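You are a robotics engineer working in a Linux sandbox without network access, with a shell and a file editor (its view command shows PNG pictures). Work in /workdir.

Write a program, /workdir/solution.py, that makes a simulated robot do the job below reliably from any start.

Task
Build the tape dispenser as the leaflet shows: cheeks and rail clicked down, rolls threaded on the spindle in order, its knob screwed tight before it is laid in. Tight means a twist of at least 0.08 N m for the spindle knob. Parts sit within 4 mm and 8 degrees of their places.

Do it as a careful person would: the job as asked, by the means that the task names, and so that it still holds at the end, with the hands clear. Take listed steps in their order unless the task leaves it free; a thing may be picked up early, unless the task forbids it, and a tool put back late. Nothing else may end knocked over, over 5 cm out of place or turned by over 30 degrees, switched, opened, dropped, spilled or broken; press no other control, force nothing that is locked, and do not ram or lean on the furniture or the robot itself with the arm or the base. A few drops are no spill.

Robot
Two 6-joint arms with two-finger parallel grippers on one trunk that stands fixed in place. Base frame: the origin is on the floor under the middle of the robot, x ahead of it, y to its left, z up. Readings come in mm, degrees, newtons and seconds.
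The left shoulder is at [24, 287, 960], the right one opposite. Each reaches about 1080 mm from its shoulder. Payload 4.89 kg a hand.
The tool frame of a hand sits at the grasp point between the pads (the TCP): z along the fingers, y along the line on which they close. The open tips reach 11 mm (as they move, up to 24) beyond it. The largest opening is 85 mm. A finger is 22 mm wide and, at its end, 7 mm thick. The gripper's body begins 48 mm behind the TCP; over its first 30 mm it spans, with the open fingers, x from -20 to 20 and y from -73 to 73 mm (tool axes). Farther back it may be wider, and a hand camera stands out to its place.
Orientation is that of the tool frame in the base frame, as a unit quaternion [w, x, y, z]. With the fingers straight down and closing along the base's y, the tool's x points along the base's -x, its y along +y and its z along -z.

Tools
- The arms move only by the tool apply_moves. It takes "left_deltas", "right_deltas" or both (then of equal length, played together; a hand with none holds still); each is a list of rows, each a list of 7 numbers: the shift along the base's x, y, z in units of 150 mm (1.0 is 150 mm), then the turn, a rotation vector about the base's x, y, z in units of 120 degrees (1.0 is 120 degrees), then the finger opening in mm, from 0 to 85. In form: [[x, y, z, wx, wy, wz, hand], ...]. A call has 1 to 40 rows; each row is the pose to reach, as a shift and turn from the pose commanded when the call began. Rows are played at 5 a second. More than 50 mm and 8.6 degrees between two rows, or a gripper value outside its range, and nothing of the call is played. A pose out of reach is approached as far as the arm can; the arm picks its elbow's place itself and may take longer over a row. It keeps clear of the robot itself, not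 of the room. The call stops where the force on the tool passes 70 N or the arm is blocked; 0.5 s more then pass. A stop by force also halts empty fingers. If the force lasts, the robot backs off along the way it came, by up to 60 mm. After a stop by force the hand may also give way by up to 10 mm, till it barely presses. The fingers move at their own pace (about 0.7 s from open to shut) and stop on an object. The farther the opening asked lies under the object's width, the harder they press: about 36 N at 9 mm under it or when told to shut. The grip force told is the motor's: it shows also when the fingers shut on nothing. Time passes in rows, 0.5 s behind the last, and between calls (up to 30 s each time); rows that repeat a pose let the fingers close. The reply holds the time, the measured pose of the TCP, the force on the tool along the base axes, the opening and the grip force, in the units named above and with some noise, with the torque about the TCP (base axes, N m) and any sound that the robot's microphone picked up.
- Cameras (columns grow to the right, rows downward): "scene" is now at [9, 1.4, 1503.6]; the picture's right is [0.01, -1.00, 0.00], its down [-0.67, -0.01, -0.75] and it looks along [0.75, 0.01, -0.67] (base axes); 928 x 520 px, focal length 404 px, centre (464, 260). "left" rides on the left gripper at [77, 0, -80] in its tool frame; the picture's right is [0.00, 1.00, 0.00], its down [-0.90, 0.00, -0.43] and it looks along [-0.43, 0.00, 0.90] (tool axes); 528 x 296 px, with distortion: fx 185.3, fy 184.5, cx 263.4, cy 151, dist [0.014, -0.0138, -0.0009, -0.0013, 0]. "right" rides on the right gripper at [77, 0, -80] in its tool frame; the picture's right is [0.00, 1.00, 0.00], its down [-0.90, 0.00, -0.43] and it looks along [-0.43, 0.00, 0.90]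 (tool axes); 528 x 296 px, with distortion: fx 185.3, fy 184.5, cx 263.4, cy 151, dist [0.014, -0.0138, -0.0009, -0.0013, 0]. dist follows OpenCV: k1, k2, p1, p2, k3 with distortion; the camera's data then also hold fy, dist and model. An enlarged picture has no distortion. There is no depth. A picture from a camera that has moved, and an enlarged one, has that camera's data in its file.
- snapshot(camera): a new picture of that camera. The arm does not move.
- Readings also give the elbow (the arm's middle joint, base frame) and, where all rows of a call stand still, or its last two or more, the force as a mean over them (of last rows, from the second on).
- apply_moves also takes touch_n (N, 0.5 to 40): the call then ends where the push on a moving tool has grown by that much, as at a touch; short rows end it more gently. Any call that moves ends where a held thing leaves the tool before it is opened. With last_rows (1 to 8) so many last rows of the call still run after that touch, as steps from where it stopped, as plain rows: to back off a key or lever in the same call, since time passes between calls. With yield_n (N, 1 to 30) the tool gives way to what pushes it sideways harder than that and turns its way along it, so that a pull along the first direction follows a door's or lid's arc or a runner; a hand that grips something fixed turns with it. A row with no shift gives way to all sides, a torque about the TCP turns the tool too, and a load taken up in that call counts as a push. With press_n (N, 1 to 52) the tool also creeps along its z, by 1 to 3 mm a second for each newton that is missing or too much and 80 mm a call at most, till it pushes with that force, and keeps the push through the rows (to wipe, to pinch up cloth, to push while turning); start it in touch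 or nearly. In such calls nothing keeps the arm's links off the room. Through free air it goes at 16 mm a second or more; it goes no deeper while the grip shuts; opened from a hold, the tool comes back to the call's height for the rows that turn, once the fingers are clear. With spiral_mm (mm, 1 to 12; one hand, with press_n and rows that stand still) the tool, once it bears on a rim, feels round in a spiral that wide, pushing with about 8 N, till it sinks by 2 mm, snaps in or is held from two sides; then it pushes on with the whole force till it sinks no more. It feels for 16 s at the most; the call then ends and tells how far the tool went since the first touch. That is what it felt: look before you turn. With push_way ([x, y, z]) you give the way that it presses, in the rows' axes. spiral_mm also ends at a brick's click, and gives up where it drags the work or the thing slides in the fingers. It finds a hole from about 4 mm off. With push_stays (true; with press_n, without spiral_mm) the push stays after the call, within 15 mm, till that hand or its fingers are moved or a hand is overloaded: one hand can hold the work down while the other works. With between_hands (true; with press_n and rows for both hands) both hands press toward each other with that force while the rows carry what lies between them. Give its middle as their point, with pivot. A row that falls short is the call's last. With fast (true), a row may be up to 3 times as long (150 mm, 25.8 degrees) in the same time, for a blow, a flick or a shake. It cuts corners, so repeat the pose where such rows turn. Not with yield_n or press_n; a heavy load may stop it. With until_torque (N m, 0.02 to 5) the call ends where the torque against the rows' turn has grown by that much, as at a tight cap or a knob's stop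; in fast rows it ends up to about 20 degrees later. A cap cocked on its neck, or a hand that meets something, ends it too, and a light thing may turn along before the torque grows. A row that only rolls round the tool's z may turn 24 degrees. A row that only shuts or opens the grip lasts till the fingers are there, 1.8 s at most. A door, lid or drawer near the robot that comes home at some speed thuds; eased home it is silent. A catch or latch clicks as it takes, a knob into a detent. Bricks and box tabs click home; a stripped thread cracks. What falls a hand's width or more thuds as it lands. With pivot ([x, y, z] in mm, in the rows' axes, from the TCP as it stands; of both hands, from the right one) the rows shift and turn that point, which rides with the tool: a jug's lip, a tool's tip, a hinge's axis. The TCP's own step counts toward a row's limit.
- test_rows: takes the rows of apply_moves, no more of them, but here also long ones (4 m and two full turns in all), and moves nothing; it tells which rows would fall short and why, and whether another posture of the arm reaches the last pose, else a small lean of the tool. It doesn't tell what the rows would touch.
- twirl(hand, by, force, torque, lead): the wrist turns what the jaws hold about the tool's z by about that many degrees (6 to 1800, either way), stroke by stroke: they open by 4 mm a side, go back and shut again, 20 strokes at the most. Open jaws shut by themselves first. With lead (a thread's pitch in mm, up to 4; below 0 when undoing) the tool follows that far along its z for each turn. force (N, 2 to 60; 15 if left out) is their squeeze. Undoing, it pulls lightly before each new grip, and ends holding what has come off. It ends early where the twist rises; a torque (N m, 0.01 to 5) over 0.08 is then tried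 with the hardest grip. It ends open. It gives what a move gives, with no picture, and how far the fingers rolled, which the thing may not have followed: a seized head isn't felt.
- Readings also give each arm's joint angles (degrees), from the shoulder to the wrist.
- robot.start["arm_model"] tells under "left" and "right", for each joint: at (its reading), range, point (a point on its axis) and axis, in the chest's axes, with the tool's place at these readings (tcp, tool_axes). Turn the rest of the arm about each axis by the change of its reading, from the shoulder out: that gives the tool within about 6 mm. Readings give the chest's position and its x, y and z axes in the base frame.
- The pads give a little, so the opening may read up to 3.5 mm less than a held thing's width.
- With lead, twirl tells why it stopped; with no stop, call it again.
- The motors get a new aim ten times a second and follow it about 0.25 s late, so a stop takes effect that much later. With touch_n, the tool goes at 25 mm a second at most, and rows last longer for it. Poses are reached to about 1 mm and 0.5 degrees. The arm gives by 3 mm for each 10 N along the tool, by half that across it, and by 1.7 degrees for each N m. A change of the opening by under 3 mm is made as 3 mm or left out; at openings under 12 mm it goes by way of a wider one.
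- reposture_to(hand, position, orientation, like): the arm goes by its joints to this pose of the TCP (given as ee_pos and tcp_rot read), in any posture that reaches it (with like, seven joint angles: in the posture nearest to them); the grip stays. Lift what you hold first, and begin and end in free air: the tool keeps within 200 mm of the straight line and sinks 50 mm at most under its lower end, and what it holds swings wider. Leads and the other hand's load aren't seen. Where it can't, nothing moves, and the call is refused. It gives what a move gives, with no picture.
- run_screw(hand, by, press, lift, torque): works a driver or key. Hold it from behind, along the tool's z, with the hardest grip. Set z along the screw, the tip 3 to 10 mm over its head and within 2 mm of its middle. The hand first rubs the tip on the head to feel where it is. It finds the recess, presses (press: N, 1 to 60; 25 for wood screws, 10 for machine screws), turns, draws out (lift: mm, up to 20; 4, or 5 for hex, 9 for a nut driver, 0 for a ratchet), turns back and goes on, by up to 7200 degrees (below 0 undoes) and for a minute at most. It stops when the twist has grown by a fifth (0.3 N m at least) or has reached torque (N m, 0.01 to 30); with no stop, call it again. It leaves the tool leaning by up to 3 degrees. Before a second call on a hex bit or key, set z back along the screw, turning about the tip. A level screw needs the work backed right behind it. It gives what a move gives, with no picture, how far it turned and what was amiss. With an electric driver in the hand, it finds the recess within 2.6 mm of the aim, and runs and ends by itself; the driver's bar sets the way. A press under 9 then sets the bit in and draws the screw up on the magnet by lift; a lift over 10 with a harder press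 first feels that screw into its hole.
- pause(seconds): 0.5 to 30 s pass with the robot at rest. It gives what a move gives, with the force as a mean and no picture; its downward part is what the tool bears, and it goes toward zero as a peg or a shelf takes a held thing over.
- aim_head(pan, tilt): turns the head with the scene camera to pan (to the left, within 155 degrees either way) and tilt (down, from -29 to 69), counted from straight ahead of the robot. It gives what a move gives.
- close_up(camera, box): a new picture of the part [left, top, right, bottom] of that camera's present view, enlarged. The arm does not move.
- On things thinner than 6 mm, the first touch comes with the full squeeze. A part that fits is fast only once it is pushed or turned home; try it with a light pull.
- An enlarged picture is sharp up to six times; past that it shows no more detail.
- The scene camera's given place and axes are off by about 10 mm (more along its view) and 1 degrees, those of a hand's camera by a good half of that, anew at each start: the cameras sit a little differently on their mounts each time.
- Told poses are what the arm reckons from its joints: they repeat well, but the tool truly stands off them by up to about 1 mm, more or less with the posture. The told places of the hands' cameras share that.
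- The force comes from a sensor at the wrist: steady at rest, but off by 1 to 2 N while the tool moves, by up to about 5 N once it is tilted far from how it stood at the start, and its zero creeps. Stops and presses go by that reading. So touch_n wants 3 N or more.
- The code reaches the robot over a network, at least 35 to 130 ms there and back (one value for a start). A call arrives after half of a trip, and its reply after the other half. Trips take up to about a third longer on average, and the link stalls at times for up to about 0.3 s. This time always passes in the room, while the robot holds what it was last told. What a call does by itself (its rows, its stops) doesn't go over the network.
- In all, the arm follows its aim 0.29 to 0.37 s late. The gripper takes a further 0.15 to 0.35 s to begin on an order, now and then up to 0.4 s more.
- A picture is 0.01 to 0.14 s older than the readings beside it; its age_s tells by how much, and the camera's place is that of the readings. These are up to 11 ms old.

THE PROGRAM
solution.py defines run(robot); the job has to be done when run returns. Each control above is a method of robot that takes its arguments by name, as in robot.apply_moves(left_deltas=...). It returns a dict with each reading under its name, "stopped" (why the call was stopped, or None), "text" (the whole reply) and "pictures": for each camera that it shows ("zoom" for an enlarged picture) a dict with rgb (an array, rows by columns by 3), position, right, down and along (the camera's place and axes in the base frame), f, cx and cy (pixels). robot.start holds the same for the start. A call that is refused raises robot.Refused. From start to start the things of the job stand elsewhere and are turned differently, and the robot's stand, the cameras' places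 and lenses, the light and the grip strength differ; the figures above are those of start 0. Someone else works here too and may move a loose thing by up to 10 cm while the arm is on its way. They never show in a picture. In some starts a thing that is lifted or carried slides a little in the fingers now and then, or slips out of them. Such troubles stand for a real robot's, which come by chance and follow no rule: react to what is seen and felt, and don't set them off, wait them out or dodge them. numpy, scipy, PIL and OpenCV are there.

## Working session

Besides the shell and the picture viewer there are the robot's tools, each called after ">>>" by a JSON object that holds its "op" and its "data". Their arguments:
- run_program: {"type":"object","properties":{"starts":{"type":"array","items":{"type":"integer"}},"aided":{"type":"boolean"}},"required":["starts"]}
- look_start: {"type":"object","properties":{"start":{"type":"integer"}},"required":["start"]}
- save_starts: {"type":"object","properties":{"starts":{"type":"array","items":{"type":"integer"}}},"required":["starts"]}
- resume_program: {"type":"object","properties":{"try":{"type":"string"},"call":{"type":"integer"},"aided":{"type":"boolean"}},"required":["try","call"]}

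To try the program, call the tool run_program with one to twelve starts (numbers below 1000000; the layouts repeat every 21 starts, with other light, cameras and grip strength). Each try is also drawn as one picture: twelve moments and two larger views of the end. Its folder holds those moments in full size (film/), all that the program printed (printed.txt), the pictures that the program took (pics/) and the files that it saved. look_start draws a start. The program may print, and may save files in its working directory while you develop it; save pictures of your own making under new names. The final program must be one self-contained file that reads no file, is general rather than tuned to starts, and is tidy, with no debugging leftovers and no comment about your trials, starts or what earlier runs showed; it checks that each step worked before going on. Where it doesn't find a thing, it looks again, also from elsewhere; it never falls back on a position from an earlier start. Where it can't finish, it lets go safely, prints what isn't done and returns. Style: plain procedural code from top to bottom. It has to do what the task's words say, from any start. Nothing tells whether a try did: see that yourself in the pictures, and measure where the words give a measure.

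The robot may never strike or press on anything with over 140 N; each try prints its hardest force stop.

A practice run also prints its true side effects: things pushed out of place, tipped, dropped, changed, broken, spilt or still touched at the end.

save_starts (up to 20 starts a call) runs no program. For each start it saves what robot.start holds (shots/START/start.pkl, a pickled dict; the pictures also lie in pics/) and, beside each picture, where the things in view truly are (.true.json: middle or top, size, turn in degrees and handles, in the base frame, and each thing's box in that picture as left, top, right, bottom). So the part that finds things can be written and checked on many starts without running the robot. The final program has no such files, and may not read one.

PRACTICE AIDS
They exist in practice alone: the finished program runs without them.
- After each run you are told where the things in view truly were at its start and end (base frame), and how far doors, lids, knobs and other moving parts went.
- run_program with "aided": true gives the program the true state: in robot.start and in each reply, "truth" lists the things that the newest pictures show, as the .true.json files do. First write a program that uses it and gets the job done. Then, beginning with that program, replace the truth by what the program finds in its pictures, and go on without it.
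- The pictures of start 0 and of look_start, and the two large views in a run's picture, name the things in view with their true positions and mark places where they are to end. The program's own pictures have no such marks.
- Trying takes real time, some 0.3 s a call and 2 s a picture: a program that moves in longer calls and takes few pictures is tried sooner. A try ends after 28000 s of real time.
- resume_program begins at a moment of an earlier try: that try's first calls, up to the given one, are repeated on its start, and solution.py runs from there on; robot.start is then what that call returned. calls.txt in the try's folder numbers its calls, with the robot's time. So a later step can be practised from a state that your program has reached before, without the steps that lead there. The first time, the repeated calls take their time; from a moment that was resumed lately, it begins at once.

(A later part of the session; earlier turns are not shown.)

View /workdir/runs/036_start37/film.png

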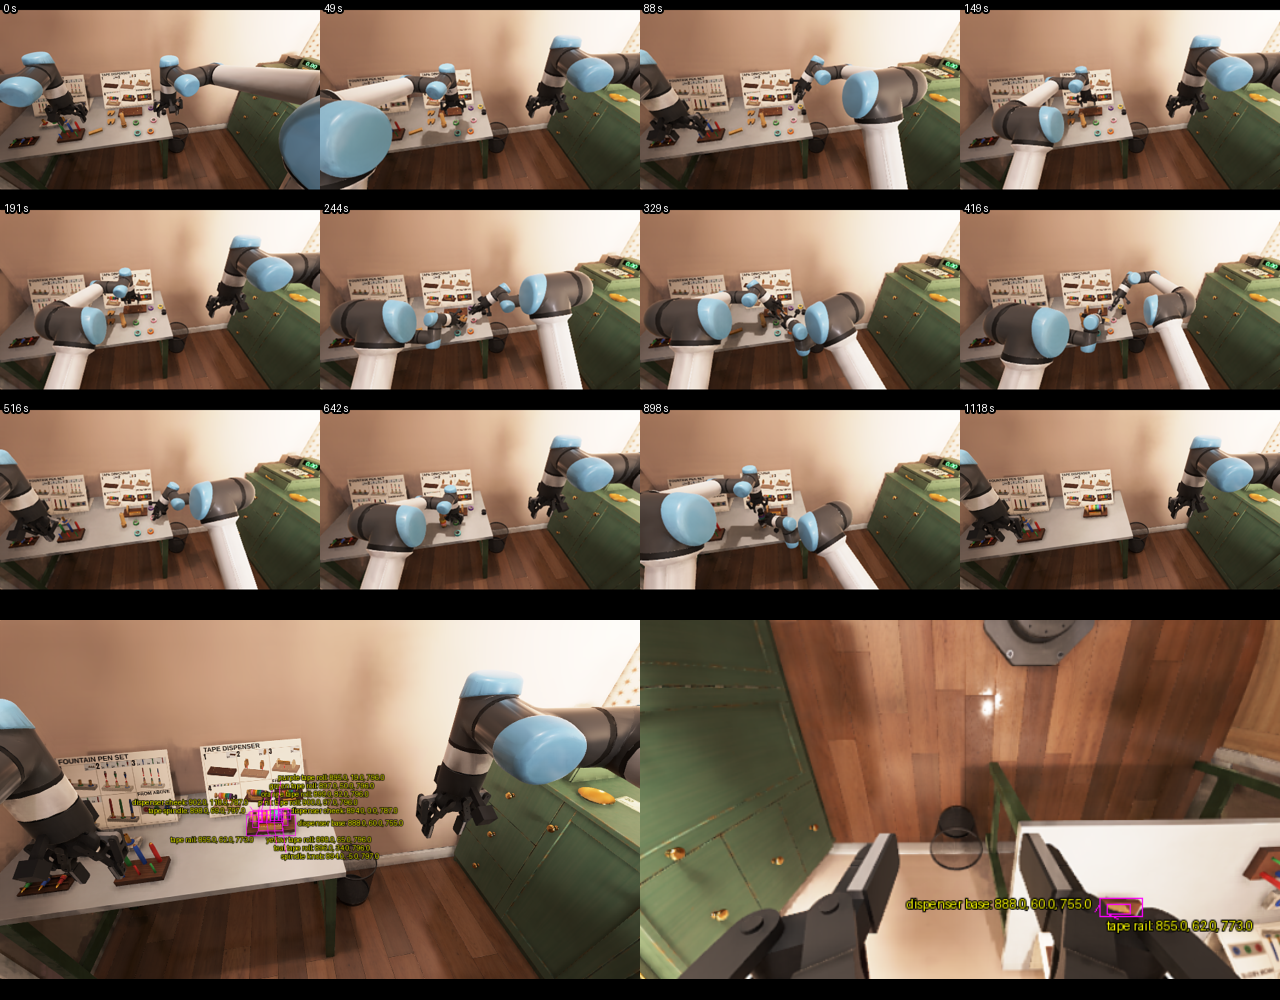

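```bash
cd /workdir && cat tmp/s.sh; tmp/s.sh 036_start37 14 14; tmp/s.sh 036_start39 14 14
```

```text
#!/bin/bash
# s.sh RUN [before] [after]: the trace round setbacks
grep -v " again \| candidate " /workdir/runs/$1/trace.txt | sed -e 's/the commanded pose.*</</' -e 's/ T \[[^]]*\]//' -e 's/the force on the tool changed by as much as was asked/touch/' | grep -B${2:-6} -A${3:-3} "Setback\|BUG" | cut -c1-190
6 roll orange 0.58/0.46
6 roll yellow 0.44/0.31
6 roll green 0.64/0.53
6 roll teal 0.52/0.42
6 roll purple 0.59/0.46
25 52
25 49
26 ===== find the parts robot time 98.8 cpu 76
32 look base [ 0.5 -1. ] [0.68 0.8 ] 0.48
32 comfort 0.35
32 [1.   1.   1.   0.88 1.  ]
32 drag base left 0 65.8 [-42.  -5.]
35 look base [ 0.6 -0.2] [0.72 0.8 ] 0.41
37 look base [30.3  4. ] [1. 1.] 0.23
40 Setback the fingers closed to 52 mm at the base < draw_base shut_on
49 look base [28.1 -9.2] [1. 1.] 0.22
49 comfort -0.08
49 [0.87 0.87 0.87 0.87 0.75]
49 drag base left -10 65.8 [-42.  -3.]
51 look base [  0.4 -10.6] [0.99 0.99] 0.41
53 look base [-0.1  0. ] [0.51 0.8 ] 0.31
55 drawn F [0.0, 1.0, -0.8] gap 65.9 
58 look base [ 0.4 -0.6] [0.64 0.8 ] 0.39
58 ===== have the base within reach robot time 207.2 cpu 88
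62 cheek one right -15 0.86
65 look cheek one [ 1.8 -1.4] [0.78 0.81] 0.28
67 look cheek one [ 0.2 -0.3] [0.7 0.8] 0.27
74 in hand cheek one left right 0.6 54.1 [-1.1  0.9 -0.7 -0.7]
81 in hand cheek one right 0.65 14.1 [ 0.5  0.9 -0.8 -0.3]
127 in hand rail right 0.7 14.0 [-0.1  0.3  0.  -0.1]
128 look base [-0.3 -0.6] [0.11 0.8 ] 0.41
132 touch True 0.7
133 press 15 F [1.9, 1.4, 14.6] gap 14.0 
134 press 20 F [0.9, 0.6, 18.3] gap 14.0 
135 press 24 F [0.4, -0.3, 24.3] gap 14.0 heard: snap
142 look base [ 0.3 -0.1] [0.11 0.8 ] 0.35
142 ===== click rail down robot time 372.9 cpu 102
146 roll pink left -30 0.93
149 look roll pink [-0.2  0.7] [0.47 0.8 ] 0.3
151 look roll pink [0.3 0.5] [0.19 0.8 ] 0.37
155 in hand roll pink left 0.57 42.4 [ 2.4  0.6 -1.4 -3.2]
156 look spindle [0.3 0.3] [0.59 0.8 ] 0.41
160 touch True 15.7
162 Setback the roll pink caught on the barrel < thread_roll
175 found roll pink [606. 163. 769.] 0.46
176 ===== thread roll pink on robot time 460.0 cpu 122
179 roll orange right -45 0.66
182 look roll orange [-3.   1.1] [0.22 0.81] 0.63
184 look roll orange [-1.8  0. ] [0.02 0.8 ] 0.16
188 in hand roll orange right 0.55 44.0 [ 0.6 -0.3  0.  -0.1]
189 look spindle [-0.7  0.4] [0.56 0.8 ] 0.36
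193 touch True -0.3
195 ===== thread roll orange on robot time 500.5 cpu 127
199 roll yellow left 30 0.93
202 look roll yellow [-1.5 -1.6] [0.81 0.81] 0.16
204 look roll yellow [0.7 0.1] [0.79 0.8 ] 0.32
208 in hand roll yellow left 0.49 43.6 [ 0.2  0.9 -0.1  0. ]
209 look spindle [-0.9 -0.6] [0.8 0.8] 0.34
```

```bash
cd /workdir && cat tmp/f.py | head -30; python tmp/f.py 3 036s37:32 036s37:35 036s37:37 036s37:49 036s37:51 036s37:53; grep -n "" runs/036_start37/calls.txt | sed -n 30,58p | cut -c1-200
```

```text
"""f.py cols run:call run:call ..."""
import sys,glob,cv2,numpy as np
cols=int(sys.argv[1]); ims=[]; run=None
for a in sys.argv[2:]:
    if ':' in a: run,a=a.split(':'); run=run.replace('s','_start')
    im=cv2.imread(f'/workdir/runs/{run}/fit_{int(a):04d}.jpg')
    if im is None: print('no',run,a); continue
    cv2.putText(im,run,(4,im.shape[0]-8),0,0.7,(255,0,255),2); ims.append(im)
w=min(1500//cols,760)
ims=[cv2.resize(i,(w,w*296//528),interpolation=cv2.INTER_AREA) for i in ims]
while len(ims)%cols: ims.append(ims[0]*0)
cv2.imwrite('/workdir/tmp/m.png',np.vstack([np.hstack(ims[i:i+cols]) for i in range(0,len(ims),cols)]))
30:30 137.7 s apply_moves
31:31 137.8 s close_up
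32:32 141.6 s apply_moves
33:33 144.6 s apply_moves
34:34 149.4 s apply_moves
35:35 149.5 s close_up
36:36 154.3 s apply_moves
37:37 154.4 s close_up
38:38 159.0 s apply_moves
39:39 160.8 s apply_moves
40:40 162.4 s apply_moves
41:41 164.5 s pause
42:42 167.9 s apply_moves
43:43 173.0 s apply_moves
44:44 173.1 s close_up
45:45 173.2 s close_up
46:46 173.3 s close_up
47:47 180.6 s apply_moves
48:48 180.7 s close_up
49:49 184.9 s apply_moves
50:50 191.4 s apply_moves
51:51 191.5 s close_up
52:52 196.4 s apply_moves
53:53 196.5 s close_up
54:54 198.7 s apply_moves
55:55 202.6 s apply_moves
56:56 204.4 s apply_moves
57:57 207.2 s apply_moves
58:58 207.3 s close_up
```

```bash
cd /workdir && cat src/80_steps.py
```

```text
# ---------------------------------------------------------------- the steps of the leaflet

TIGHT = 0.15
BASE_LEEWAY = 42.0


def attach(job, name, host, seat):
    """A part that is in its place counts as a piece of its host from then on."""
    SHAPES[host] = SHAPES[host] + [carried(solid, seat, name not in ROLLS) for solid in SHAPES[kind_of(name)]]
    skin.cache_clear()
    bounds_of.cache_clear()
    job.loose.remove(name)
    job.things.pop(name, None)
    job.seats[name] = host, seat


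def hover_over(job, hand, host, seat, height):
    """Holds the load over its seat on a host, after a close look at both from there or from beside it."""
    above = tool_for(job, hand, raised(job.things[host] @ seat, height))
    offsets = np.vstack([np.zeros(3), ring(45, 0, 35), ring(70, 0, 55)])
    poses = np.array([shift(*offset) @ above for offset in offsets])
    room = clearance(job, hand, poses, job.opening[hand], job.load[hand])
    trials = [supposing(job, tool={hand: pose}) for pose in poses]
    focus = place(above @ job.load[hand].grip, middle_of(kind_of(job.load[hand].name)))
    sight = np.array([share_in_sight(trial, whole_view(trial, hand), host, focus) for trial in trials])
    worth = sight - np.linalg.norm(offsets, axis=1) / 500 - 2 * (room < min(room[0] - 1, 10)) + waver(job, len(poses)) / 2
    travel(job, hand, poses[worth.argmax()])
    look_at_load(job, hand, [hand])
    look_again(job, hand, host)
    glide(job, hand, tool_for(job, hand, raised(job.things[host] @ seat, height)))


def look_from_aside(job, hand, host):
    """The free hand looks at the load and its host together, along the line on which the pads close. That shows
    how far forward the load sits, which its own hand's camera can hardly tell."""
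    load, pose, closing = job.load[hand], held_pose(job, hand), job.tool[hand][:3, 1]
    kind, trial = kind_of(load.name), supposing(job, things={load.name: pose})
    middle = place(pose, middle_of(kind))

    def rate(view):
        ray = middle - view.told[:3, 3]
        sight = min(share_in_sight(trial, view, load.name), share_in_sight(job, view, host, middle))
        return sight * (unit(ray) @ closing) ** 2 - np.linalg.norm(ray) / 2000

    view = go_and_look(job, points_round(middle - 20 * Z, 30 + np.ptp(bounds_of(kind), axis=0).max() / 2), rate)
    found = view and find_again(job, host, view, 8, 0)
    if found:
        keep(job, host, view, job.things[host], found.pose)
        look_at_load(job, hand, [view.camera])
        ray, seen = (middle - view.told[:3, 3]) * [1, 1, 0], held_pose(job, hand)
        drift = place(found.pose @ inverse(job.things[host]), middle) - middle
        drift += ray * ((place(seen, middle_of(kind)) - middle - drift) @ closing) / (ray @ closing)
        load.grip = inverse(job.tool[hand]) @ shift(*-drift) @ seen
        trace("aside", np.round(drift, 1), np.round(place(held_pose(job, hand), middle_of(kind)) - middle, 1), np.round(unit(ray) @ closing, 2))
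    if view:
        park(job, view.camera)


def bring_down(job, hand, host, seat, height, slack, rim=0.0, shifts=(0,)):
    """Lowers the load into its seat, to within `slack`, and returns what the wrist read before it touched. If it
    lands lower than `rim`, it is pushed and feels round for the hole. It is tried at `shifts` along the host's x."""
    name = job.load[hand].name
    job.seats[name] = host, seat
    for _ in range(3):
        hover_over(job, hand, host, seat, height)
        if name == "spindle" or name != "knob" and job.setbacks:
            look_from_aside(job, hand, host)
        for goal in [job.things[host] @ shift(along) @ seat for along in shifts]:
            glide(job, hand, tool_for(job, hand, raised(goal, height)))
            free = upward_force(job, hand)
            above = lower(job, hand, goal)
            for options in ({}, {"spiral_mm": 4}):
                if slack < above < rim:
                    press(job, hand, free + 10, **options)
                    check_load(job, hand)
                    above = height_over(job, hand, goal)
                    trace("pressed to", round(above, 1))
            if -7 < above < slack:
                return free
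            if feel_to(job, hand, raised(job.tool[hand], height - height_over(job, hand, goal)), 9):
                raise Setback(f"the {name} is stuck")
        job.setbacks += 1
    raise Setback(f"the {name} does not go into its place")


def top_grasps(kind):
    """Grasps of a cheek or the rail by its faces, from above when it stands."""
    points = {"cheek": [(0, 0, 27)], "rail": [(x, 0, 15) for x in (-24, -12, 0, 12, 24)]}[kind]
    return [pinch(point, -Z, sign * Y, 14, tilt, 9) for point, sign, tilt in product(points, (1, -1), range(-45, 46, 15))]


def free_seats(job, name):
    """The poses on the base that a cheek or the rail may still take, each either way round."""
    taken = [seat for other, (_, seat) in job.seats.items() if other not in job.loose]
    return np.array([seat @ turn(Z, yaw) for seat in SEATS[kind_of(name)] for yaw in (0, 180)
                     if all(apart(seat, other)[0] > 1 for other in taken)])


def plan_mounting(job, name):
    """Chooses a seat for a cheek or the rail, and the hand and grasp that set it there. A part that doesn't
    stand is picked up by the other hand and handed over."""
    pose, kind, plans = job.things[name], kind_of(name), []
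    goals, seconds = job.things["base"] @ free_seats(job, name), top_grasps(kind)
    if pose[2, 2] > 0.9:
        return best(plan_carry(job, name, seconds, goals, 30, "base"))
    firsts = grasps_from_above(kind, pose, PINCHES[kind], range(-45, 46, 15))
    gaps = np.array([[grippers_apart(first, second) for second in seconds] for first in firsts])
    for hand in HANDS:
        picking = rate_grasps(job, OTHER[hand], pose, firsts, 30, (name, "table", "base"))
        for goal in goals if picking.max() > 0 else []:
            placing = rate_grasps(without(job, [name]), hand, goal, seconds, 30, ("base",))
            worst = np.minimum(np.minimum.outer(picking, placing), (gaps - 3) / 5)
            for i, j in np.argwhere(worst > 0):
                first, second = firsts[i], seconds[j]
                awkward = abs(first.tilt) / 400 + abs(second.tilt) / 150 + abs(second.hold[0, 3]) / 100
                plans.append(SimpleNamespace(hand=hand, grasp=second, goal=goal, first=first,
                                             worth=worst[i, j] - awkward + waver(job)))
    for plan in sorted(plans, key=lambda plan: -plan.worth)[:12]:
        plan.meeting = meeting_place(job, name, OTHER[plan.hand], plan.first, plan.grasp)
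        if plan.meeting is not None:
            return plan
    return None


def base_comfort(job):
    """How easily the hands could do what is left to do on the base, were no loose parts about; below zero not at all."""
    bare, base = without(job, [name for name in job.loose if name != "base"]), job.things["base"]
    full = supposing(bare, things={f"{kind} {index}": base @ seat for kind in SEATS for index, seat in enumerate(SEATS[kind])})
    rolls = grasps_from_above("spindle", STANDING, PINCHES["rolls"], (-90, -75, -60, -45, 45, 60, 75, 90))
    tasks = [(full, base @ CRADLE, rolls, ("base", *[name for name in full.things if name not in bare.things]))]
    for name in [name for name in CHEEKS + ["rail"] if name in job.loose]:
        grasps = [grasp for grasp in top_grasps(kind_of(name)) if abs(grasp.tilt) <= 30]
        tasks += [(bare, base @ seat, grasps, ("base",)) for seat in free_seats(job, name)[::2]]
    return min(max(rate_grasps(trial, hand, goal, grasps, 30, near).max() for hand in HANDS)
               for trial, goal, grasps, near in tasks)


def plan_drawing_base(job, goal):
    """A grasp by which the base can be drawn to a pose: a pair of pegs in line with its middle, or a part that is on."""
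    base, grasps = job.things["base"], []
    way = unit(place(inverse(base), goal[:3, 3]))
    for name in CHEEKS + ["rail"]:
        if name not in job.loose:
            grasps += [SimpleNamespace(**dict(vars(grasp), hold=job.seats[name][1] @ grasp.hold))
                       for grasp in top_grasps(kind_of(name))]
            continue
        for seat in free_seats(job, name):
            if abs(np.cross(seat[:3, 3], way)[2]) < 45:
                width = 65.8 if name == "rail" else 37.8
                grasps += [pinch(seat[:3, 3] + 2.5 * Z, -Z, seat[:3, 0], width, tilt, 0, -10 * np.sign(tilt) * (abs(tilt) > 1))
                           for tilt in range(-30, 31, 10)]
    points, others = place(straight(base, goal, 12), skin("base", 9.0)[0]).reshape(-1, 3), without(job, ["base"])
    room = room_at(others, points, ("table", *LEAFLETS)).min()
    return best(plan_carry(job, "base", grasps, goal[None], 20, "table")) if grasps and room > 6 else None


def draw_base(job):
    """Draws the base a little nearer if it is too far off to work on."""
    arrange(job, ["base"], lambda job: True)
    check_on(job, "base")
    base, comfort = job.things["base"], base_comfort(job)
    trace("comfort", round(comfort, 2))
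    if comfort > 0.5:
        return
    goals = [shift(*length * place(turn(Z, yaw), unit(base[:3, 3] * [-1, -1, 0]))) @ base
             for length in (BASE_LEEWAY,) for yaw in (0, 15, -15, 30, -30)]
    comforts = [base_comfort(supposing(job, things={"base": goal})) for goal in goals]
    trace(np.round(comforts, 2))
    if max(comforts) < comfort + 0.2:
        return
    goal = goals[np.argmax(comforts)]
    plan = arrange(job, ["base"], lambda job: plan_drawing_base(job, goal), ["base"])
    trace("drag base", plan.hand, plan.grasp.tilt, plan.grasp.width, np.round(goal[:2, 3] - base[:2, 3]))
    reach_for(job, plan.hand, "base", plan.grasp)
    shut_on(job, plan.hand, "base", plan.grasp)
    move = shift(*goal[:3, 3] - base[:3, 3])
    glide(job, plan.hand, move @ job.tool[plan.hand], 4)
    say(job, plan.hand, job.tool[plan.hand], "drawn")
    job.things["base"] = move @ job.things["base"]
    let_go(job, plan.hand)
    look_again(job, plan.hand, "base")


def press_with_fingertips(job, hand, name, grasp):
    """Where the grip can't push hard enough, the shut fingertips press on top of a part that sits on its pegs."""
    x, clicks = np.copysign(13, -grasp.hold[0, 2]) if name in CHEEKS else 0, job.clicks
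    pose = job.things[name]
    tips = fingertips_on(place(pose, (x, 0, bounds_of(kind_of(name))[1, 2])), pose @ grasp.hold)
    travel(job, hand, raised(tips, 35))
    set_fingers(job, hand, 0)
    glide(job, hand, raised(tips, 15), 8)
    free = upward_force(job, hand)
    if feel_to(job, hand, raised(tips, -5), 4):
        for force in (30, 42):
            if job.clicks == clicks:
                press(job, hand, free + force)
        bear(job, hand, free)
    glide(job, hand, raised(tips, 35))


def resists_pull(job, hand, name, grasp):
    """Tries a part that sits on its pegs with a light pull: if it is fast, the base's weight comes on the hand."""
    reach_for(job, hand, name, grasp)
    free = upward_force(job, hand)
    shut_on(job, hand, name, grasp)
    start = job.tool[hand]
    send(job, hand, [raised(start, 4)] * 3)
    pull = free - upward_force(job, hand)
    trace("pull", round(pull, 1))
    send(job, hand, [start] * 3)
    let_go(job, hand)
    return pull > 2.5


def on_its_seat(job, name):
    """Whether a part that is still loose rests where it was to go."""
    host, seat = job.seats.get(name, (None, None))
    return {name, host} <= job.things.keys() and apart(job.things[name], job.things[host] @ seat)[0] < 7


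def set_on_pegs(job, name):
    """Brings a cheek or the rail onto its pegs and pushes it down as hard as the grip allows."""
    if name == "rail":
        arrange(job, [name], lambda job: True)
        if not rail_holes_down(job):
            move_aside(job, name, lambda job: True)
            raise Setback("the rail's holes could not be seen")
    plan = arrange(job, [name, "base"], lambda job: plan_mounting(job, name))
    hand, seat = plan.hand, inverse(job.things["base"]) @ plan.goal
    trace(name, hand, plan.grasp.tilt, round(plan.worth, 2))
    if hasattr(plan, "meeting"):
        take(job, OTHER[hand], name, plan.first)
        hand_over(job, OTHER[hand], plan.grasp, plan.meeting)
    else:
        take(job, hand, name, plan.grasp)
    job.clicks = 0
    free = bring_down(job, hand, "base", seat, 24, 7, PEG_HEIGHT + 4)
    job.things[name], job.load[hand] = job.things["base"] @ seat, None
    for force in (14, 19, 23):
        if not job.clicks:
            press(job, hand, free + force)
    bear(job, hand, free)
    let_go(job, hand)
    look_again(job, hand, "base")
    job.things[name] = job.things["base"] @ seat


def mount(job, name):
    """Clicks a cheek or the rail down on its pegs. Where no click is heard, it is tried with a light pull."""
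    if not on_its_seat(job, name):
        set_on_pegs(job, name)
    if not job.clicks:
        plan = arrange(job, [name], lambda job: best(plan_carry(job, name, top_grasps(kind_of(name)),
                                                                job.things[name][None], 30, "base")), [name])
        park(job, OTHER[plan.hand])
        press_with_fingertips(job, plan.hand, name, plan.grasp)
        if not job.clicks and not resists_pull(job, plan.hand, name, plan.grasp):
            raise Setback(f"the {name} is not fast")
    attach(job, name, *job.seats[name])


def plan_holding(job, turner):
    """How the other hand holds the rolls down from the side while one hand turns the knob; None if it can't."""
    spindle, holder = job.things["spindle"], OTHER[turner]
    turning = spindle @ shift(z=BARREL_TOP) @ SPINS[::3] @ pinch(PINCHES["knob"][0][0], -Z, X, 36, 0, 10).hold
    room = clearance(job, turner, turning, 54, None, ("spindle",), True)
    if spindle[2, 2] < 0.9 or np.sum(room > -99) < 6 or room[room > -99].min() < 4:
        return None
    sides = grasps_from_above("spindle", spindle, PINCHES["rolls"], (-80, -73, -66, -60, 80, 88))
    ratings = rate_grasps(job, holder, spindle, sides, 0, ("spindle", "table"))
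    for tool in turning[room > -99]:
        good, trial = np.flatnonzero(ratings > 0), supposing(job, tool={turner: tool}, opening={turner: 46})
        ways = np.array([backed(spindle @ sides[index].hold, back) for index in good for back in (0, 50)])
        gaps = clearance(trial, holder, ways, 62, None, job.things).reshape(-1, 2).min(1)
        ratings[good] = np.minimum(ratings[good], (gaps - 4) / 15)
    worth = np.where(ratings > 0, ratings + waver(job, len(sides)), 0)
    return SimpleNamespace(hand=turner, side=sides[worth.argmax()], worth=ratings.max()) if worth.max() > 0 else None


def stand_spindle(job):
    """Sees to it that the spindle stands; while it is bare, where both hands will have room to screw the knob on."""
    def suits(job):
        if ROLLS[0] not in job.loose:
            return job.things["spindle"][2, 2] > 0.9
        cleared = without(job, ROLLS + ["knob"])
        return any(plan and plan.worth > 0.3 - 0.15 * job.setbacks for plan in (plan_holding(cleared, hand) for hand in HANDS))

    arrange(job, ["spindle"], suits)


def thread_roll(job, name):
    seat = shift(z=FLANGE_TOP + ROLL_HEIGHT * ROLLS.index(name))
    lift = STUD_TOP + 10 - seat[2, 3]

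    def plan_threading(job):
        grasps = grasps_from_above("roll", job.things[name], PINCHES["roll"], (-45, -30, -15, 0, 15, 30, 38, 45, 52))
        upright = job.things[name][2, 2] > 0.9
        return upright and best(plan_carry(job, name, grasps, job.things["spindle"] @ seat @ SPINS, lift, "spindle"))

    stand_spindle(job)
    hand = None
    if not on_its_seat(job, name):
        plan = arrange(job, [name, "spindle"], plan_threading)
        hand, way = plan.hand, inverse(job.things["spindle"]) @ plan.goal
        trace(name, hand, plan.grasp.tilt, round(plan.worth, 2))
        take(job, hand, name, plan.grasp)
        bring_down(job, hand, "spindle", way, lift, BARREL_TOP - seat[2, 3] - 10)
        if height_over(job, hand, job.things["spindle"] @ seat) > 7:
            job.last_seen[name] = held_pose(job, hand)[:3, 3]
            let_go(job, hand)
            raise Setback(f"the {name} caught on the barrel")
    attach(job, name, "spindle", seat)
    TINTS["spindle"] = ANY_COLOUR
    if hand:
        let_go(job, hand)


def plan_screwing(job):
    """Chooses the hand that brings and turns the knob, and how the other one holds the rolls down meanwhile."""
    plans, seats = [], job.things["spindle"] @ shift(z=BARREL_TOP) @ SPINS
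    trial = job if "knob" in job.loose else supposing(job, things={"knob": seats[0]})
    tops = grasps_from_above("knob", trial.things["knob"], PINCHES["knob"], [0])
    for hand in HANDS if trial.things["knob"][2, 2] > 0.9 else []:
        carries = plan_carry(trial, "knob", tops, seats, 35, "spindle", [hand])
        holding = plan_holding(without(job, ["knob"]), hand) if carries else None
        if holding:
            plan = min(carries, key=lambda plan: abs(joints_for(hand, plan.goal @ plan.grasp.hold)[0, 5]))
            plan.side, plan.worth = holding.side, min(plan.worth, holding.worth)
            plans.append(plan)
    return best(plans)


def twirl(job, hand, degrees):
    """Turns the knob by so much or till it is tight, and keeps count. Returns why it was stopped, if it was."""
    for _ in range(6):
        sign = np.sign(degrees)
        reply = note(job, job.robot.twirl(hand=hand, by=float(np.clip(degrees, -1440, 1440)), lead=float(sign), torque=TIGHT))
        say(job, hand, job.tool[hand], "twirl")
        rolled = sign * abs(reply["fingers rolled"])
        job.asked[hand], job.knob_turns, degrees = job.opening[hand], job.knob_turns + rolled / 360, degrees - rolled
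        if reply["stopped"] or sign * degrees < 20:
            break
    return reply["stopped"]


def screw_knob(job):
    """One hand presses the rolls on the spindle's flange, so that it can't turn, while the other screws the knob tight."""
    loose = "knob" in job.loose
    stand_spindle(job)
    plan = arrange(job, ["knob", "spindle"] if loose else ["spindle"], plan_screwing)
    turner, holder, seat = plan.hand, OTHER[plan.hand], inverse(job.things["spindle"]) @ plan.goal
    trace("knob", turner, plan.side.tilt, round(plan.worth, 2))
    if loose:
        take(job, turner, "knob", plan.grasp)
    else:
        open_to(job, turner, plan.grasp.opening)
    travel(job, turner, raised(plan.goal, 25) @ plan.grasp.hold)
    reach_for(job, holder, "spindle", plan.side)
    shut_on(job, holder, "spindle", plan.side)
    free = upward_force(job, holder)
    press(job, holder, free + 20, push_stays=True)
    if loose:
        bring_down(job, turner, "spindle", seat, 22, 9.5, STUD_TOP - BARREL_TOP + 3)
        attach(job, "knob", "spindle", seat)
        job.load[turner] = None
    else:
        move_in(job, turner, job.things["spindle"] @ seat @ raised(plan.grasp.hold, 3))
    stopped = twirl(job, turner, 4 * 1440)
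    cocked = stopped and job.knob_turns < 3
    if cocked:
        twirl(job, turner, -360 * job.knob_turns - 20)
    open_to(job, turner, plan.grasp.opening)
    glide(job, turner, raised(job.tool[turner], 40))
    bear(job, holder, free)
    let_go(job, holder)
    if cocked or "torque asked" not in str(stopped):
        raise Setback("the knob jams on its thread" if cocked else "the knob does not get tight")


def hang_by_rolls(job, hand):
    """Lifted by its middle rolls, the spindle sinks in them till its knob rests on the last one."""
    play = BARREL_TOP - FLANGE_TOP - len(ROLLS) * ROLL_HEIGHT
    job.load[hand].grip = job.load[hand].grip @ shift(z=-play)
    for solid in SHAPES["spindle"]:
        if solid.frame[2, 3] in FLANGE_TOP + ROLL_HEIGHT * np.arange(2, len(ROLLS)):
            solid.frame = raised(solid.frame, play)


def lay_in(job):
    """Lays the spindle into the cheeks' slots, and checks with a hand's camera that it lies there."""
    def plan_laying(job):
        grasps = grasps_of(job, "spindle", job.things["spindle"])
        return best(plan_carry(job, "spindle", grasps, job.things["base"] @ CRADLE @ SPINS, 36, "base"))

    if not lies_in_cradle(job):
        plan = arrange(job, ["spindle", "base"], plan_laying)
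        hand, seat = plan.hand, inverse(job.things["base"]) @ plan.goal
        trace("lay in", hand, plan.grasp.tilt, round(plan.worth, 2))
        take(job, hand, "spindle", plan.grasp)
        if held_pose(job, hand)[2, 2] > 0.9:
            hang_by_rolls(job, hand)
        bring_down(job, hand, "base", seat, 42, 5, 21, (0, 3, -3, 6, -6))
        job.things["spindle"] = job.things["base"] @ seat
        let_go(job, hand)
    for name in ("base", "spindle"):
        check_on(job, name)
    if not lies_in_cradle(job):
        raise Setback("the spindle does not lie in its slots")


def lies_in_cradle(job):
    if not {"base", "spindle"} <= job.things.keys():
        return False
    necks = [(0, 0, 20), (0, 0, BARREL_TOP + 13)]
    trace("cradle", np.round(place(inverse(job.things["base"] @ CRADLE) @ job.things["spindle"], necks) - necks, 1).tolist())
    return np.abs(place(job.things["spindle"], necks) - place(job.things["base"] @ CRADLE, necks)).max() < 5
```

View /workdir/tmp/m.png

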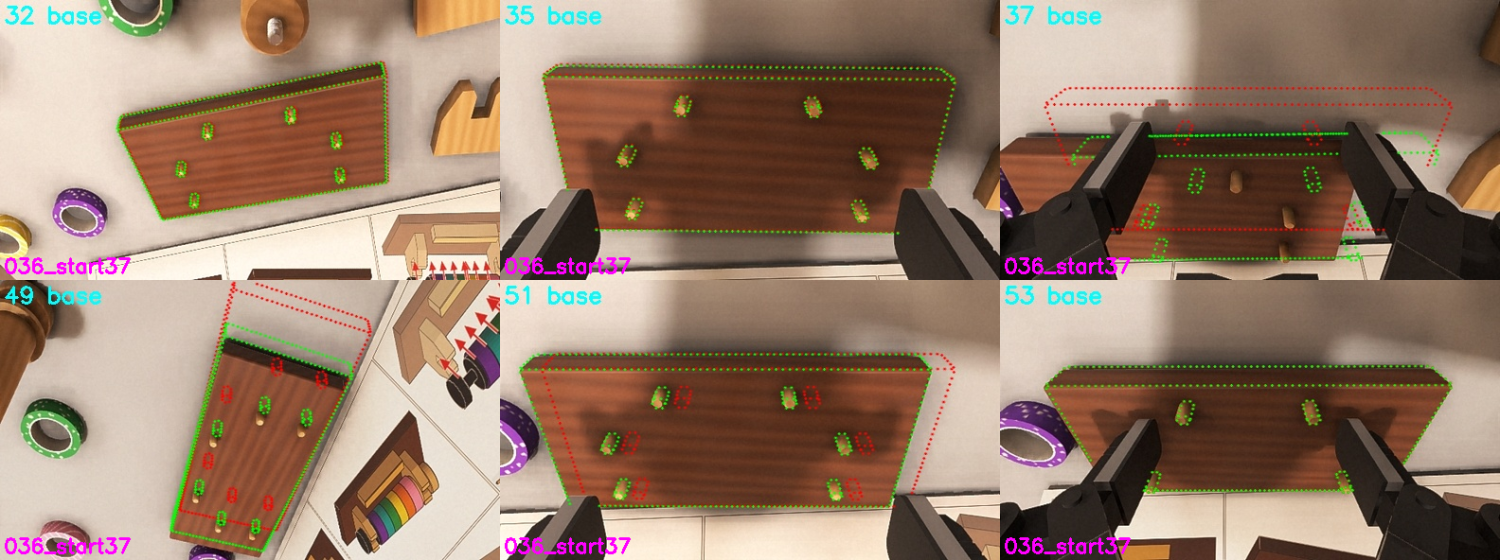

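```bash
cd /workdir && cat src/60_look.py
```

```text
# ---------------------------------------------------------------- finding things

DOWN = turn(Y, 180)
SURE, PLAIN = 0.2, 0.27


def overview(job):
    return as_view(job, "scene", job.robot.snapshot(camera="scene")["pictures"]["scene"])


def find_desk(job):
    """Finds roughly how the table stands, with the leaflets on it and the wall behind it."""
    spots = grid((400, 1300), (-700, 900), 20, TABLE_HEIGHT)
    finds = search(job, overview(job), "desk", [turn(Z, yaw) for yaw in range(-75, 76, 3)], spots, 20, 1)
    if not finds:
        raise Setback("no table is in sight")
    job.things = {name: finds[0].pose @ stand for name, stand in FURNITURE.items()}


def fit_furniture(job, view, close_ups):
    """Settles where the table ends, and where on it the leaflets stand."""
    for name, depth in (("table", 54), (LEAFLETS[0], 18), (LEAFLETS[1], 18)):
        rough = job.things["table"] @ FURNITURE[name]
        rests = [shift(*-rough[:3, 3]) @ rough @ turn(Z, yaw) for yaw in range(-4, 5)]
        for found in search(job, view, name, rests, place(rough, grid((-depth, depth), (-120, 120), 6)), 6, 1):
            rough = found.pose
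        job.things[name] = fit(job, [view, *close_ups], name, rough, 12).pose
    job.things["wall"] = job.things["table"]


def table_pictures(job):
    """Close-ups from the head, each with the spots on its third of the table."""
    pictures = []
    for middle in (-460, 0, 460):
        corners = list(product((-330, 300), (middle - 300, middle + 300), (0, 60)))
        view = close_up(job, "scene", place(job.things["table"], corners))
        pictures.append((view, place(job.things["table"], grid((-320, 300), (middle - 240, middle + 240), 4))))
    return pictures


def paleness(job, view, base, offsets):
    """For each peg of the base, the greatest brightness at some offsets from its foot."""
    points = place(base, np.array([(x, y, BASE_TOP) for x, y in PEGS])[:, None] + offsets)
    return sample(smoothed(view, 0.7), project(view, eye_of(job, view), points)[0]).mean(2).max(1)


def right_way_round(job, views, base):
    """The base's outline suits two poses; in the true one the pale pegs show against its dark top."""
    return max((base, base @ turn(Z, 180)),
               key=lambda way: sum(paleness(job, view, way, [rise * Z]).sum() for view in views for rise in (5, 8)))


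def credit(job, view, name, pose):
    """How far a find can be believed, from 0 to 1: not if it is off the table, all but hidden, or a base without pegs."""
    inner = probes(kind_of(name), pose, eye_of(job, view))[2]
    belief = ramp(in_sight(job, view, name, pose, inner).sum(), 0, 0.6 * len(inner) + 1)
    if name == "base" and CHEEKS[0] in job.loose:
        pegs, top = [paleness(job, view, right_way_round(job, [view], pose), offsets)
                     for offsets in (grid((-2, 2), (-3, 3), 2, 7), [(-9, 0, 3), (9, 0, 3)])]
        belief *= ramp(np.median(pegs - top), -0.1, 0.25)
    return belief * (inset_of(place(inverse(job.things["table"]) @ pose, middle_of(kind_of(name)))) > 0)


def resting_finds(job, name, pictures, toppled=False):
    """Places on the table where pictures, each given with the spots to try, may show a part; the likeliest first."""
    rests, finds = resting_poses(kind_of(name), toppled), []
    for view, spots in pictures if rests else []:
        spots = likely_spots(job, view, name, spots, place(rests[0], middle_of(kind_of(name)))[2] + 4)
        for found in search(job, view, name, rests, spots, 4, 4):
            found.merit *= credit(job, view, name, found.pose)
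            finds.append(found)
    return sorted(finds, key=lambda found: -found.merit)


def spots_round(point, radius, height):
    spots = grid((-radius, radius), (-radius, radius), 4)
    return spots[np.linalg.norm(spots, axis=1) <= radius] + [*point[:2], height]


def centre_of(job, name):
    return place(job.things[name], middle_of(kind_of(name)))


def map_clutter(job, view):
    """Maps whatever else stands on the table, as far as its outline in the picture could reach.
    A later picture only takes away from the map."""
    _, saturation, brightness = colours(job, view)
    contrast = np.linalg.norm(np.gradient(smoothed(view, 1.0), axis=(0, 1)), axis=(0, 3))
    odd = ((saturation > 0.3) | (contrast > 0.12)) & (inset_of(on_table(job, view)) > 25)
    odd = ndimage.binary_opening(ndimage.binary_closing(odd & ~covered(job, view, 9)), iterations=2)
    odd = ndimage.binary_dilation(odd, iterations=2) | blocked_by_robot(job, view)
    cells = np.moveaxis(np.indices((100, 175, 30)), 0, -1) * CLUTTER_CELL + CLUTTER_CORNER
    pixels = project(view, eye_of(job, view), place(job.things["table"], cells))[0]
    taken = sample(odd.astype(np.float32), pixels.reshape(100, -1, 2)).reshape(cells.shape[:3]) > 0.5
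    taken = np.logical_and.accumulate(taken & (inset_of(cells) > 25) & (cells[..., 2] < 125), axis=2)
    if job.clutter is not None:
        taken &= job.clutter < 0
    job.clutter = (ndimage.distance_transform_edt(~taken) - 0.5) * CLUTTER_CELL if taken.any() else None


def looking_poses(point, distances, pitches):
    """Tool poses from which the hand's camera sees a point clear of the fingers."""
    return np.array([shift(*point) @ turn(Z, yaw) @ turn(Y, pitch) @ DOWN @ shift(-15, 0, -distance)
                     for yaw, pitch, distance in product(range(0, 360, 15), pitches, distances)])


def go_and_look(job, points, rate, distances=(170, 240, 320)):
    """Takes the empty hand that can best see some points there, and returns a picture of them or None.
    `rate` tells how good a view would be, below zero for useless."""
    poses, options = looking_poses(points.mean(0), distances, range(-60, 61, 15)), []
    for hand in [hand for hand in HANDS if not job.load[hand]]:
        joints = joints_for(hand, poses)
        effort = np.abs(joints - joints_for(hand, job.tool[hand])).sum(1) / 3000
        easy = [index for index in np.argsort(effort) if joint_room(joints[index]) > 8]
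        easy = np.array(easy, int)[clearance(job, hand, poses[easy], 85) > 45]
        for index in easy[::len(easy) // 40 + 1]:
            worth = rate(whole_view(supposing(job, tool={hand: poses[index]}), hand))
            options += [(worth - effort[index] + waver(job), hand, poses[index])] if worth > 0 else []
    if not options:
        return None
    _, hand, pose = max(options, key=lambda option: option[0])
    if not job.load[OTHER[hand]]:
        park(job, OTHER[hand])
    travel(job, hand, pose)
    return close_up(job, hand, points)


def find_again(job, name, view, radius, twist):
    """Looks for a thing near its known place, turned by at most `twist`; None if it isn't there."""
    pose, middle = job.things[name], centre_of(job, name) * [1, 1, 0]
    unmoved = appraise(job, view, name, pose, 4)
    if not unmoved.sightings:
        return unmoved
    rests = [turn(Z, yaw) @ shift(*-middle) @ pose for yaw in np.arange(-twist, twist + 1, 5)]
    finds = [unmoved] + search(job, view, name, rests, spots_round(middle, radius, 0), 4, 2)
    best = max(finds, key=lambda found: (found.merit + found.support / 4)
               * (1 + 0.35 * np.exp(-(apart(found.pose, pose)[0] * 4 / max(radius, 24)) ** 2)))
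    trace("again", name, view.camera, round(best.support, 2), round(best.merit, 2))
    return best if best.support > 0.4 or best.support > 0.27 and best.merit > SURE / 2 else None


def find_in(job, view, name):
    """Weighs where a picture shows a thing against where it was thought to be, and returns by how much that
    moves it. A picture tells little along its line of sight, and the less, the flatter it looks."""
    pose, before = job.things[name], centre_of(job, name)
    is_round = SHAPES[kind_of(name)][0].round and abs(pose[2, 2]) > 0.9
    found = find_again(job, name, view, 24, 0 if is_round else 5)
    keep(job, name, view, pose, found.pose if found else pose)
    if found is None:
        job.last_seen[name] = before
        raise Setback(f"the {name} is not where it was")
    ray = unit(before - eye_of(job, view)[:3, 3])
    ways = unit([ray * [1, 1, 0], np.cross(Z, ray)])
    move = ways @ (place(found.pose, middle_of(kind_of(name))) - before)
    blur = 0.5 / np.array([max(abs(ray[2]), 0.15), 1]) ** 3
    doubt = 2 * (1 + (np.sum(move ** 2 / (2 + blur)) / 8) ** 2)
    shares = doubt / (doubt + blur)
    spin = turn(step_between(pose, found.pose)[1], shares.mean())
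    job.things[name] = shift(*before + (shares * move) @ ways) @ spin @ shift(*-before) @ pose
    trace("look", name, np.round(move, 1), np.round(shares, 2), round(found.merit, 2))
    return np.linalg.norm(shares * move)


def look_again(job, hand, name):
    return find_in(job, picture_of(job, hand, kind_of(name), job.things[name], 20), name)


def check_on(job, name):
    """Makes sure from close by that a thing is where it is thought to be."""
    view = go_and_look(job, points_round(centre_of(job, name), 110), lambda view: share_in_sight(job, view, name) - 0.2)
    if view:
        park(job, view.camera)
    find_in(job, view or picture_of(job, "scene", kind_of(name), job.things[name], 20), name)


def rail_holes_down(job):
    """Looks at one of the rail's two narrow sides, and turns its pose so that the holes are on its underside."""
    pose = job.things["rail"]
    flip = shift(z=24) @ turn(Y, 180)
    sides = [pose, pose @ flip]
    line = along_line((-45, 0, -0.1), (45, 0, -0.1), 0.5)

    def sight(view, side):
        facing = unit(side[:3, 3] - eye_of(job, view)[:3, 3]) @ side[:3, 2]
        return min(facing, 0.7) * in_sight(job, view, "rail", pose, place(side, line[::8])).mean() - 0.25

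    view = go_and_look(job, points_round(centre_of(job, "rail"), 65),
                       lambda view: max(sight(view, side) for side in sides), (110, 170, 250))
    if view is None:
        return False
    side = max(sides, key=lambda side: sight(view, side))
    find_in(job, view, "rail")
    side = job.things["rail"] @ inverse(pose) @ side
    job.things["rail"] = side if shows_holes(job, view, side) else side @ flip
    park(job, view.camera)
    return True


def shows_holes(job, view, side):
    """Whether the underside of the rail, in a given pose, has two narrow dark spots as far apart as its pegs."""
    spots = grid((-54, 54), (-2, 2), 1, -0.1)
    pixels = project(view, eye_of(job, view), place(side, spots))[0]
    brightness = sample(view.rgb, pixels.reshape(5, -1, 2)).sum(2) + 10
    brightness = ndimage.uniform_filter(brightness, 3)
    darkness = (brightness / ndimage.grey_closing(brightness, (1, 11))).min(0)
    trace("holes", np.round(np.min(np.maximum(darkness[:-60], darkness[60:])), 2))
    return np.maximum(darkness[:-60], darkness[60:]).min() < 0.72


def adjust_cameras(job, sightings, widths):
    """Finds how the cameras sit on their mounts, together with the places of the things that they saw.
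    `sightings` holds pairs of a thing's name and its edges in one picture; a sighting that misses by more
    than the width of a round counts for little in that round."""
    cameras, names = list(job.mounts), sorted({name for name, _ in sightings})
    leeway = np.concatenate([[6, 6, 8, 0.7, 0.7, 0.7] * len(cameras), [30, 30, 5] * len(names)])

    def unpack(values):
        sixes, moves = values[:6 * len(cameras)].reshape(-1, 6), values[6 * len(cameras):].reshape(-1, 3)
        return ({camera: job.mounts[camera] @ nudge(six) for camera, six in zip(cameras, sixes)},
                {name: shift(x, y) @ job.things[name] @ turn(job.things[name][2, :3], yaw)
                 for name, (x, y, yaw) in zip(names, moves)})

    def misses(values):
        mounts, poses = unpack(values)
        parts = []
        for name, found in sightings:
            eye = found.view.told @ mounts[found.view.camera]
            moved = project(found.view, eye, place(poses[name], found.local))[0] - found.pixels
            parts.append(((moved * found.normals).sum(1) - found.aim) * found.trust / np.hypot(found.scale, 1.7))
        return parts

    def weighted(values, weights):
        return np.concatenate([values / leeway] + [weight * miss for weight, miss in zip(weights, misses(values))])

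    values = np.zeros(len(leeway))
    for width in widths:
        weights = [np.sqrt(200 / len(miss)) / (1 + np.mean(miss ** 2) / width ** 2) for miss in misses(values)]
        values = least_squares(weighted, values, loss="soft_l1", x_scale=leeway, max_nfev=8, args=[weights]).x
    job.mounts, poses = unpack(values)
    job.things.update(poses)
    for _, found in sightings:
        found.view.maps.clear()


def calibrate(job, sightings):
    """Looks at a few parts from several sides with each hand, to learn how the three cameras sit."""
    parts = [name for name in PARTS if name in job.things]
    middle = np.median([centre_of(job, name) for name in parts], 0)
    targets = sorted([name for name in parts if name not in ("knob", "roll pink")],
                     key=lambda name: np.linalg.norm(centre_of(job, name) - middle))[:4]
    views, radius = [], 70
    for hand in HANDS:
        poses = np.concatenate([looking_poses(middle - [back, 0, 0], (200, 260), (-30, 0, 30)) for back in (0, 90)])
        poses = poses[(poses[:, 2, 3] > TABLE_HEIGHT + 190) & (joint_room(joints_for(hand, poses)) > 10)]
        poses = poses[clearance(job, hand, poses, 85) > 60]
        if len(poses) < 4:
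            raise Setback(f"the {hand} hand finds no places to look from")
        chosen = [poses[apart(poses, DOWN)[1].argmin()]]
        while len(chosen) < 4:
            chosen.append(poses[np.min([apart(poses, pose)[1] for pose in chosen], 0).argmax()])
        for pose in chosen[:1] + sorted(chosen[1:], key=lambda pose: -abs(joints_for(hand, pose)[0, 5])):
            travel(job, hand, pose)
            views.append(close_up(job, hand, np.array([centre_of(job, name) + radius * way
                                                       for name in targets for way in (X, -X, Y, -Y)])))
        park(job, hand)
    rising = np.eye(6)[:, [0, 1, 2, 5]]
    for radius, widths in ((60, (12, 6, 3, 1.5, 0.7)), (8, (1.5, 0.7, 0.4))):
        close = []
        for view, name in product(views, [name for name in PARTS if name in job.things]):
            if in_picture(view, project(view, eye_of(job, view), centre_of(job, name))[0], 20):
                found = find_again(job, name, view, radius, 0)
                close += [(name, edges) for edges in fit(job, [view], name, found.pose, 4, rising).sightings] if found else []
        trace(len(close))
        adjust_cameras(job, sightings + close, widths)


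def share_in_sight(job, view, name, focus=None):
    """How much of the side that a thing turns to the camera is not hidden; with a focus, what is near it counts most."""
    edges = probes(kind_of(name), job.things[name], eye_of(job, view))[0]
    weights = None if focus is None else np.exp(-np.linalg.norm(edges - focus, axis=1) / 30)
    return np.average(in_sight(job, view, name, job.things[name], edges), weights=weights)


def points_round(point, radius):
    return np.vstack([point + ring(radius, height, radius) for height in (0, 40)])


def any_finds(job, name, view, spots):
    """How a picture may show a part that was dropped: on the table, over its seat, or askew on something else.
    Each pose comes with the changes that it allows and with a weight."""
    flat = resting_finds(job, name, [(view, spots)])[:2] + resting_finds(job, name, [(view, spots)], True)[:2]
    finds = [(found, FLAT, 1.15) for found in flat]
    host, seat = job.seats.get(name, (None, None))
    if host in job.things:
        over = [appraise(job, view, name, raised(job.things[host] @ seat, rise), 7, RISING) for rise in range(0, 111, 10)]
        finds.append((max(over, key=lambda found: found.merit), FREE, 1.1))
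    if name != "base":
        askew = search(job, view, name, askew_poses(kind_of(name)), stray_spots(job, view, name, spots), 5, 16, FREE)
        finds += [(found, FREE, 1.0) for found in askew[:6]]
    return [find for find in finds if find[0].merit > SURE / 2]


def has_room(job, name, pose):
    """Whether a part could be at a pose: resting on something, and not in the place of another thing. A part that
    lies as it is handed out may itself have been taken for clutter."""
    kind, others = kind_of(name), without(job, [name])
    if abs(pose[2, :3] @ RESTS[kind][0][0][2, :3]) > 0.999:
        others.clutter = None
    room, rise = room_at(others, place(pose, skin(kind, 9.0)[0]), ("table", "wall")), lowest_of(kind, pose) - TABLE_HEIGHT
    return rise > -4 and min(rise, room.min()) < 6 and np.mean(room < -1.5) < 0.15


def identify(job, name, view, spots):
    """Looks for a part in a hand's picture, however it lies, and makes sure of it from a second side."""
    finds = any_finds(job, name, view, spots)
    if not finds:
        return
    likeliest = max(finds, key=lambda find: find[0].merit * find[2])[0].pose
    trial, middle = supposing(job, things={name: likeliest}), place(likeliest, middle_of(kind_of(name)))

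    def novelty(other):
        sides = np.linalg.norm(unit(other.told[:3, 3] - middle) - unit(view.told[:3, 3] - middle))
        return min(sides, 0.7) * share_in_sight(trial, other, name) - np.linalg.norm(other.told[:3, 3] - middle) / 3000

    views = [view, go_and_look(job, points_round(middle, 60 + np.ptp(bounds_of(kind_of(name)), axis=0).max() / 2), novelty)]
    views, most = [view for view in views if view], SURE * 0.8
    for first, freedom, weight in finds:
        ray = view.told[:3, 3] - place(first.pose, middle_of(kind_of(name)))
        starts = [shift(*rise * ray / ray[2]) @ first.pose for rise in ((0, 9, 18, 27) if freedom is FREE else [0])]
        found = max([fit(job, views, name, start, 10, freedom) for start in starts], key=lambda found: found.support)
        found = fit(job, views, name, found.pose, 4, freedom)
        merit = weight * found.support * np.mean([colour_merit(job, view, name, found.pose) for view in views])
        merit *= max(credit(job, view, name, found.pose) for view in views)
        trace("candidate", name, weight, round(found.support, 2), round(merit, 2), np.round(place(found.pose, middle_of(kind_of(name)))), np.round(found.pose[2, :3], 2))
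        if merit > most and has_room(job, name, found.pose):
            job.things[name], most = right_way_round(job, views, found.pose) if name == "base" else found.pose, merit
    keep(job, name, views[0], likeliest, job.things.get(name, likeliest), views[1:])


def hunt(job, name, leads):
    """Looks for a part with the hands' cameras: at some leads, then all over the table. The hands keep above it."""
    table, seen = job.things["table"], []
    middle = np.median([centre_of(job, other) for other in PARTS if other in job.things] + leads, 0)
    points = place(table, grid((-220, 20), (-500, 100), 200))
    for point in [*leads, *leads[:1], *points[np.argsort(np.linalg.norm(points - middle, axis=1))]]:
        spots = spots_round(point, 150, TABLE_HEIGHT)
        unseen = spots[inset_of(place(inverse(table), spots)) > 0][::40] + 12 * Z
        for view in seen:
            unseen = unseen[~in_sight(job, view, "table", table, unseen)]
        job.headroom = bounds_of(kind_of(name))[1, 2]
        view = len(unseen) > 3 and go_and_look(job, points_round(point, 150),
                                               lambda view: in_sight(job, view, "table", table, unseen).mean())
        if view:
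            seen.append(view)
            identify(job, name, view, spots)
        if name in job.things:
            break
    for hand in HANDS:
        park(job, hand)
    job.headroom = 0.0


def retrieve(job, name, pictures):
    """Finds a part whose place isn't known. One that was dropped, or missed from close by, may lie in any way."""
    finds = resting_finds(job, name, pictures)[:1]
    if finds and finds[0].merit > PLAIN and name not in job.last_seen:
        views = [edges.view for edges in finds[0].sightings]
        job.things[name] = right_way_round(job, views, finds[0].pose) if name == "base" else finds[0].pose
    else:
        finds = sorted(finds + resting_finds(job, name, pictures, True)[:1], key=lambda found: -found.merit)
        leads = [place(found.pose, middle_of(kind_of(name))) for found in finds if found.merit > SURE]
        leads.insert(int(bool(finds) and finds[0].merit > PLAIN), job.last_seen.get(name))
        hunt(job, name, [np.append(lead[:2], TABLE_HEIGHT) for lead in leads if lead is not None])
    trace("found", name, name in job.things and np.round(job.things[name][:3, 3]), finds and round(finds[0].merit, 2))
    if name in job.things:
        job.last_seen.pop(name, None)
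        map_clutter(job, overview(job))


def take_stock(job):
    """Checks from the head that the loose parts lie where they were, and looks for those that don't."""
    for hand in HANDS:
        park(job, hand)
    pictures, job.headroom = table_pictures(job), 0.0
    for name in job.last_seen:
        job.things.pop(name, None)
    for name in list(job.last_seen):
        retrieve(job, name, pictures)
    for name in [name for name in job.loose if name in job.things]:
        view = max([view for view, _ in pictures], key=lambda view: share_in_sight(job, view, name))
        found = find_again(job, name, view, 4, 0)
        if (not found or apart(found.pose, job.things[name])[0] > 8) and share_in_sight(job, view, name) > 0.7:
            trace("gone", name)
            del job.things[name]
    for name in job.loose:
        if name not in job.things and name not in job.last_seen:
            retrieve(job, name, pictures)


def survey(job):
    """Finds all that the job needs, and learns how the cameras sit."""
    job.things, job.clutter, job.mounts = {}, None, {camera: np.eye(4) for camera in PICTURE_SIZE}
    for hand in HANDS:
        follow(job, hand, arc(hand, job.tool[hand], arm_at(hand, PARKED)[0][0], None), 45.0)
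    find_desk(job)
    for hand in HANDS:
        park(job, hand)
    sightings, pictures = [], table_pictures(job)
    for name in PARTS:
        found = next(iter(resting_finds(job, name, pictures)), None)
        trace(name, found and '%.2f/%.2f' % (found.support, found.merit))
        if found and (found.merit > SURE or found.merit > SURE / 2 and found.support > 0.3):
            if name == "base":
                view = found.sightings[0].view
                found = fit(job, [view], name, right_way_round(job, [view], found.pose), 3)
            job.things[name] = found.pose
            sightings += [(name, edges) for edges in found.sightings]
    calibrate(job, sightings)
    view = overview(job)
    fit_furniture(job, view, [picture for picture, _ in pictures])
    map_clutter(job, view)
    for name in [name for name in PARTS if name not in job.things]:
        retrieve(job, name, pictures)
```

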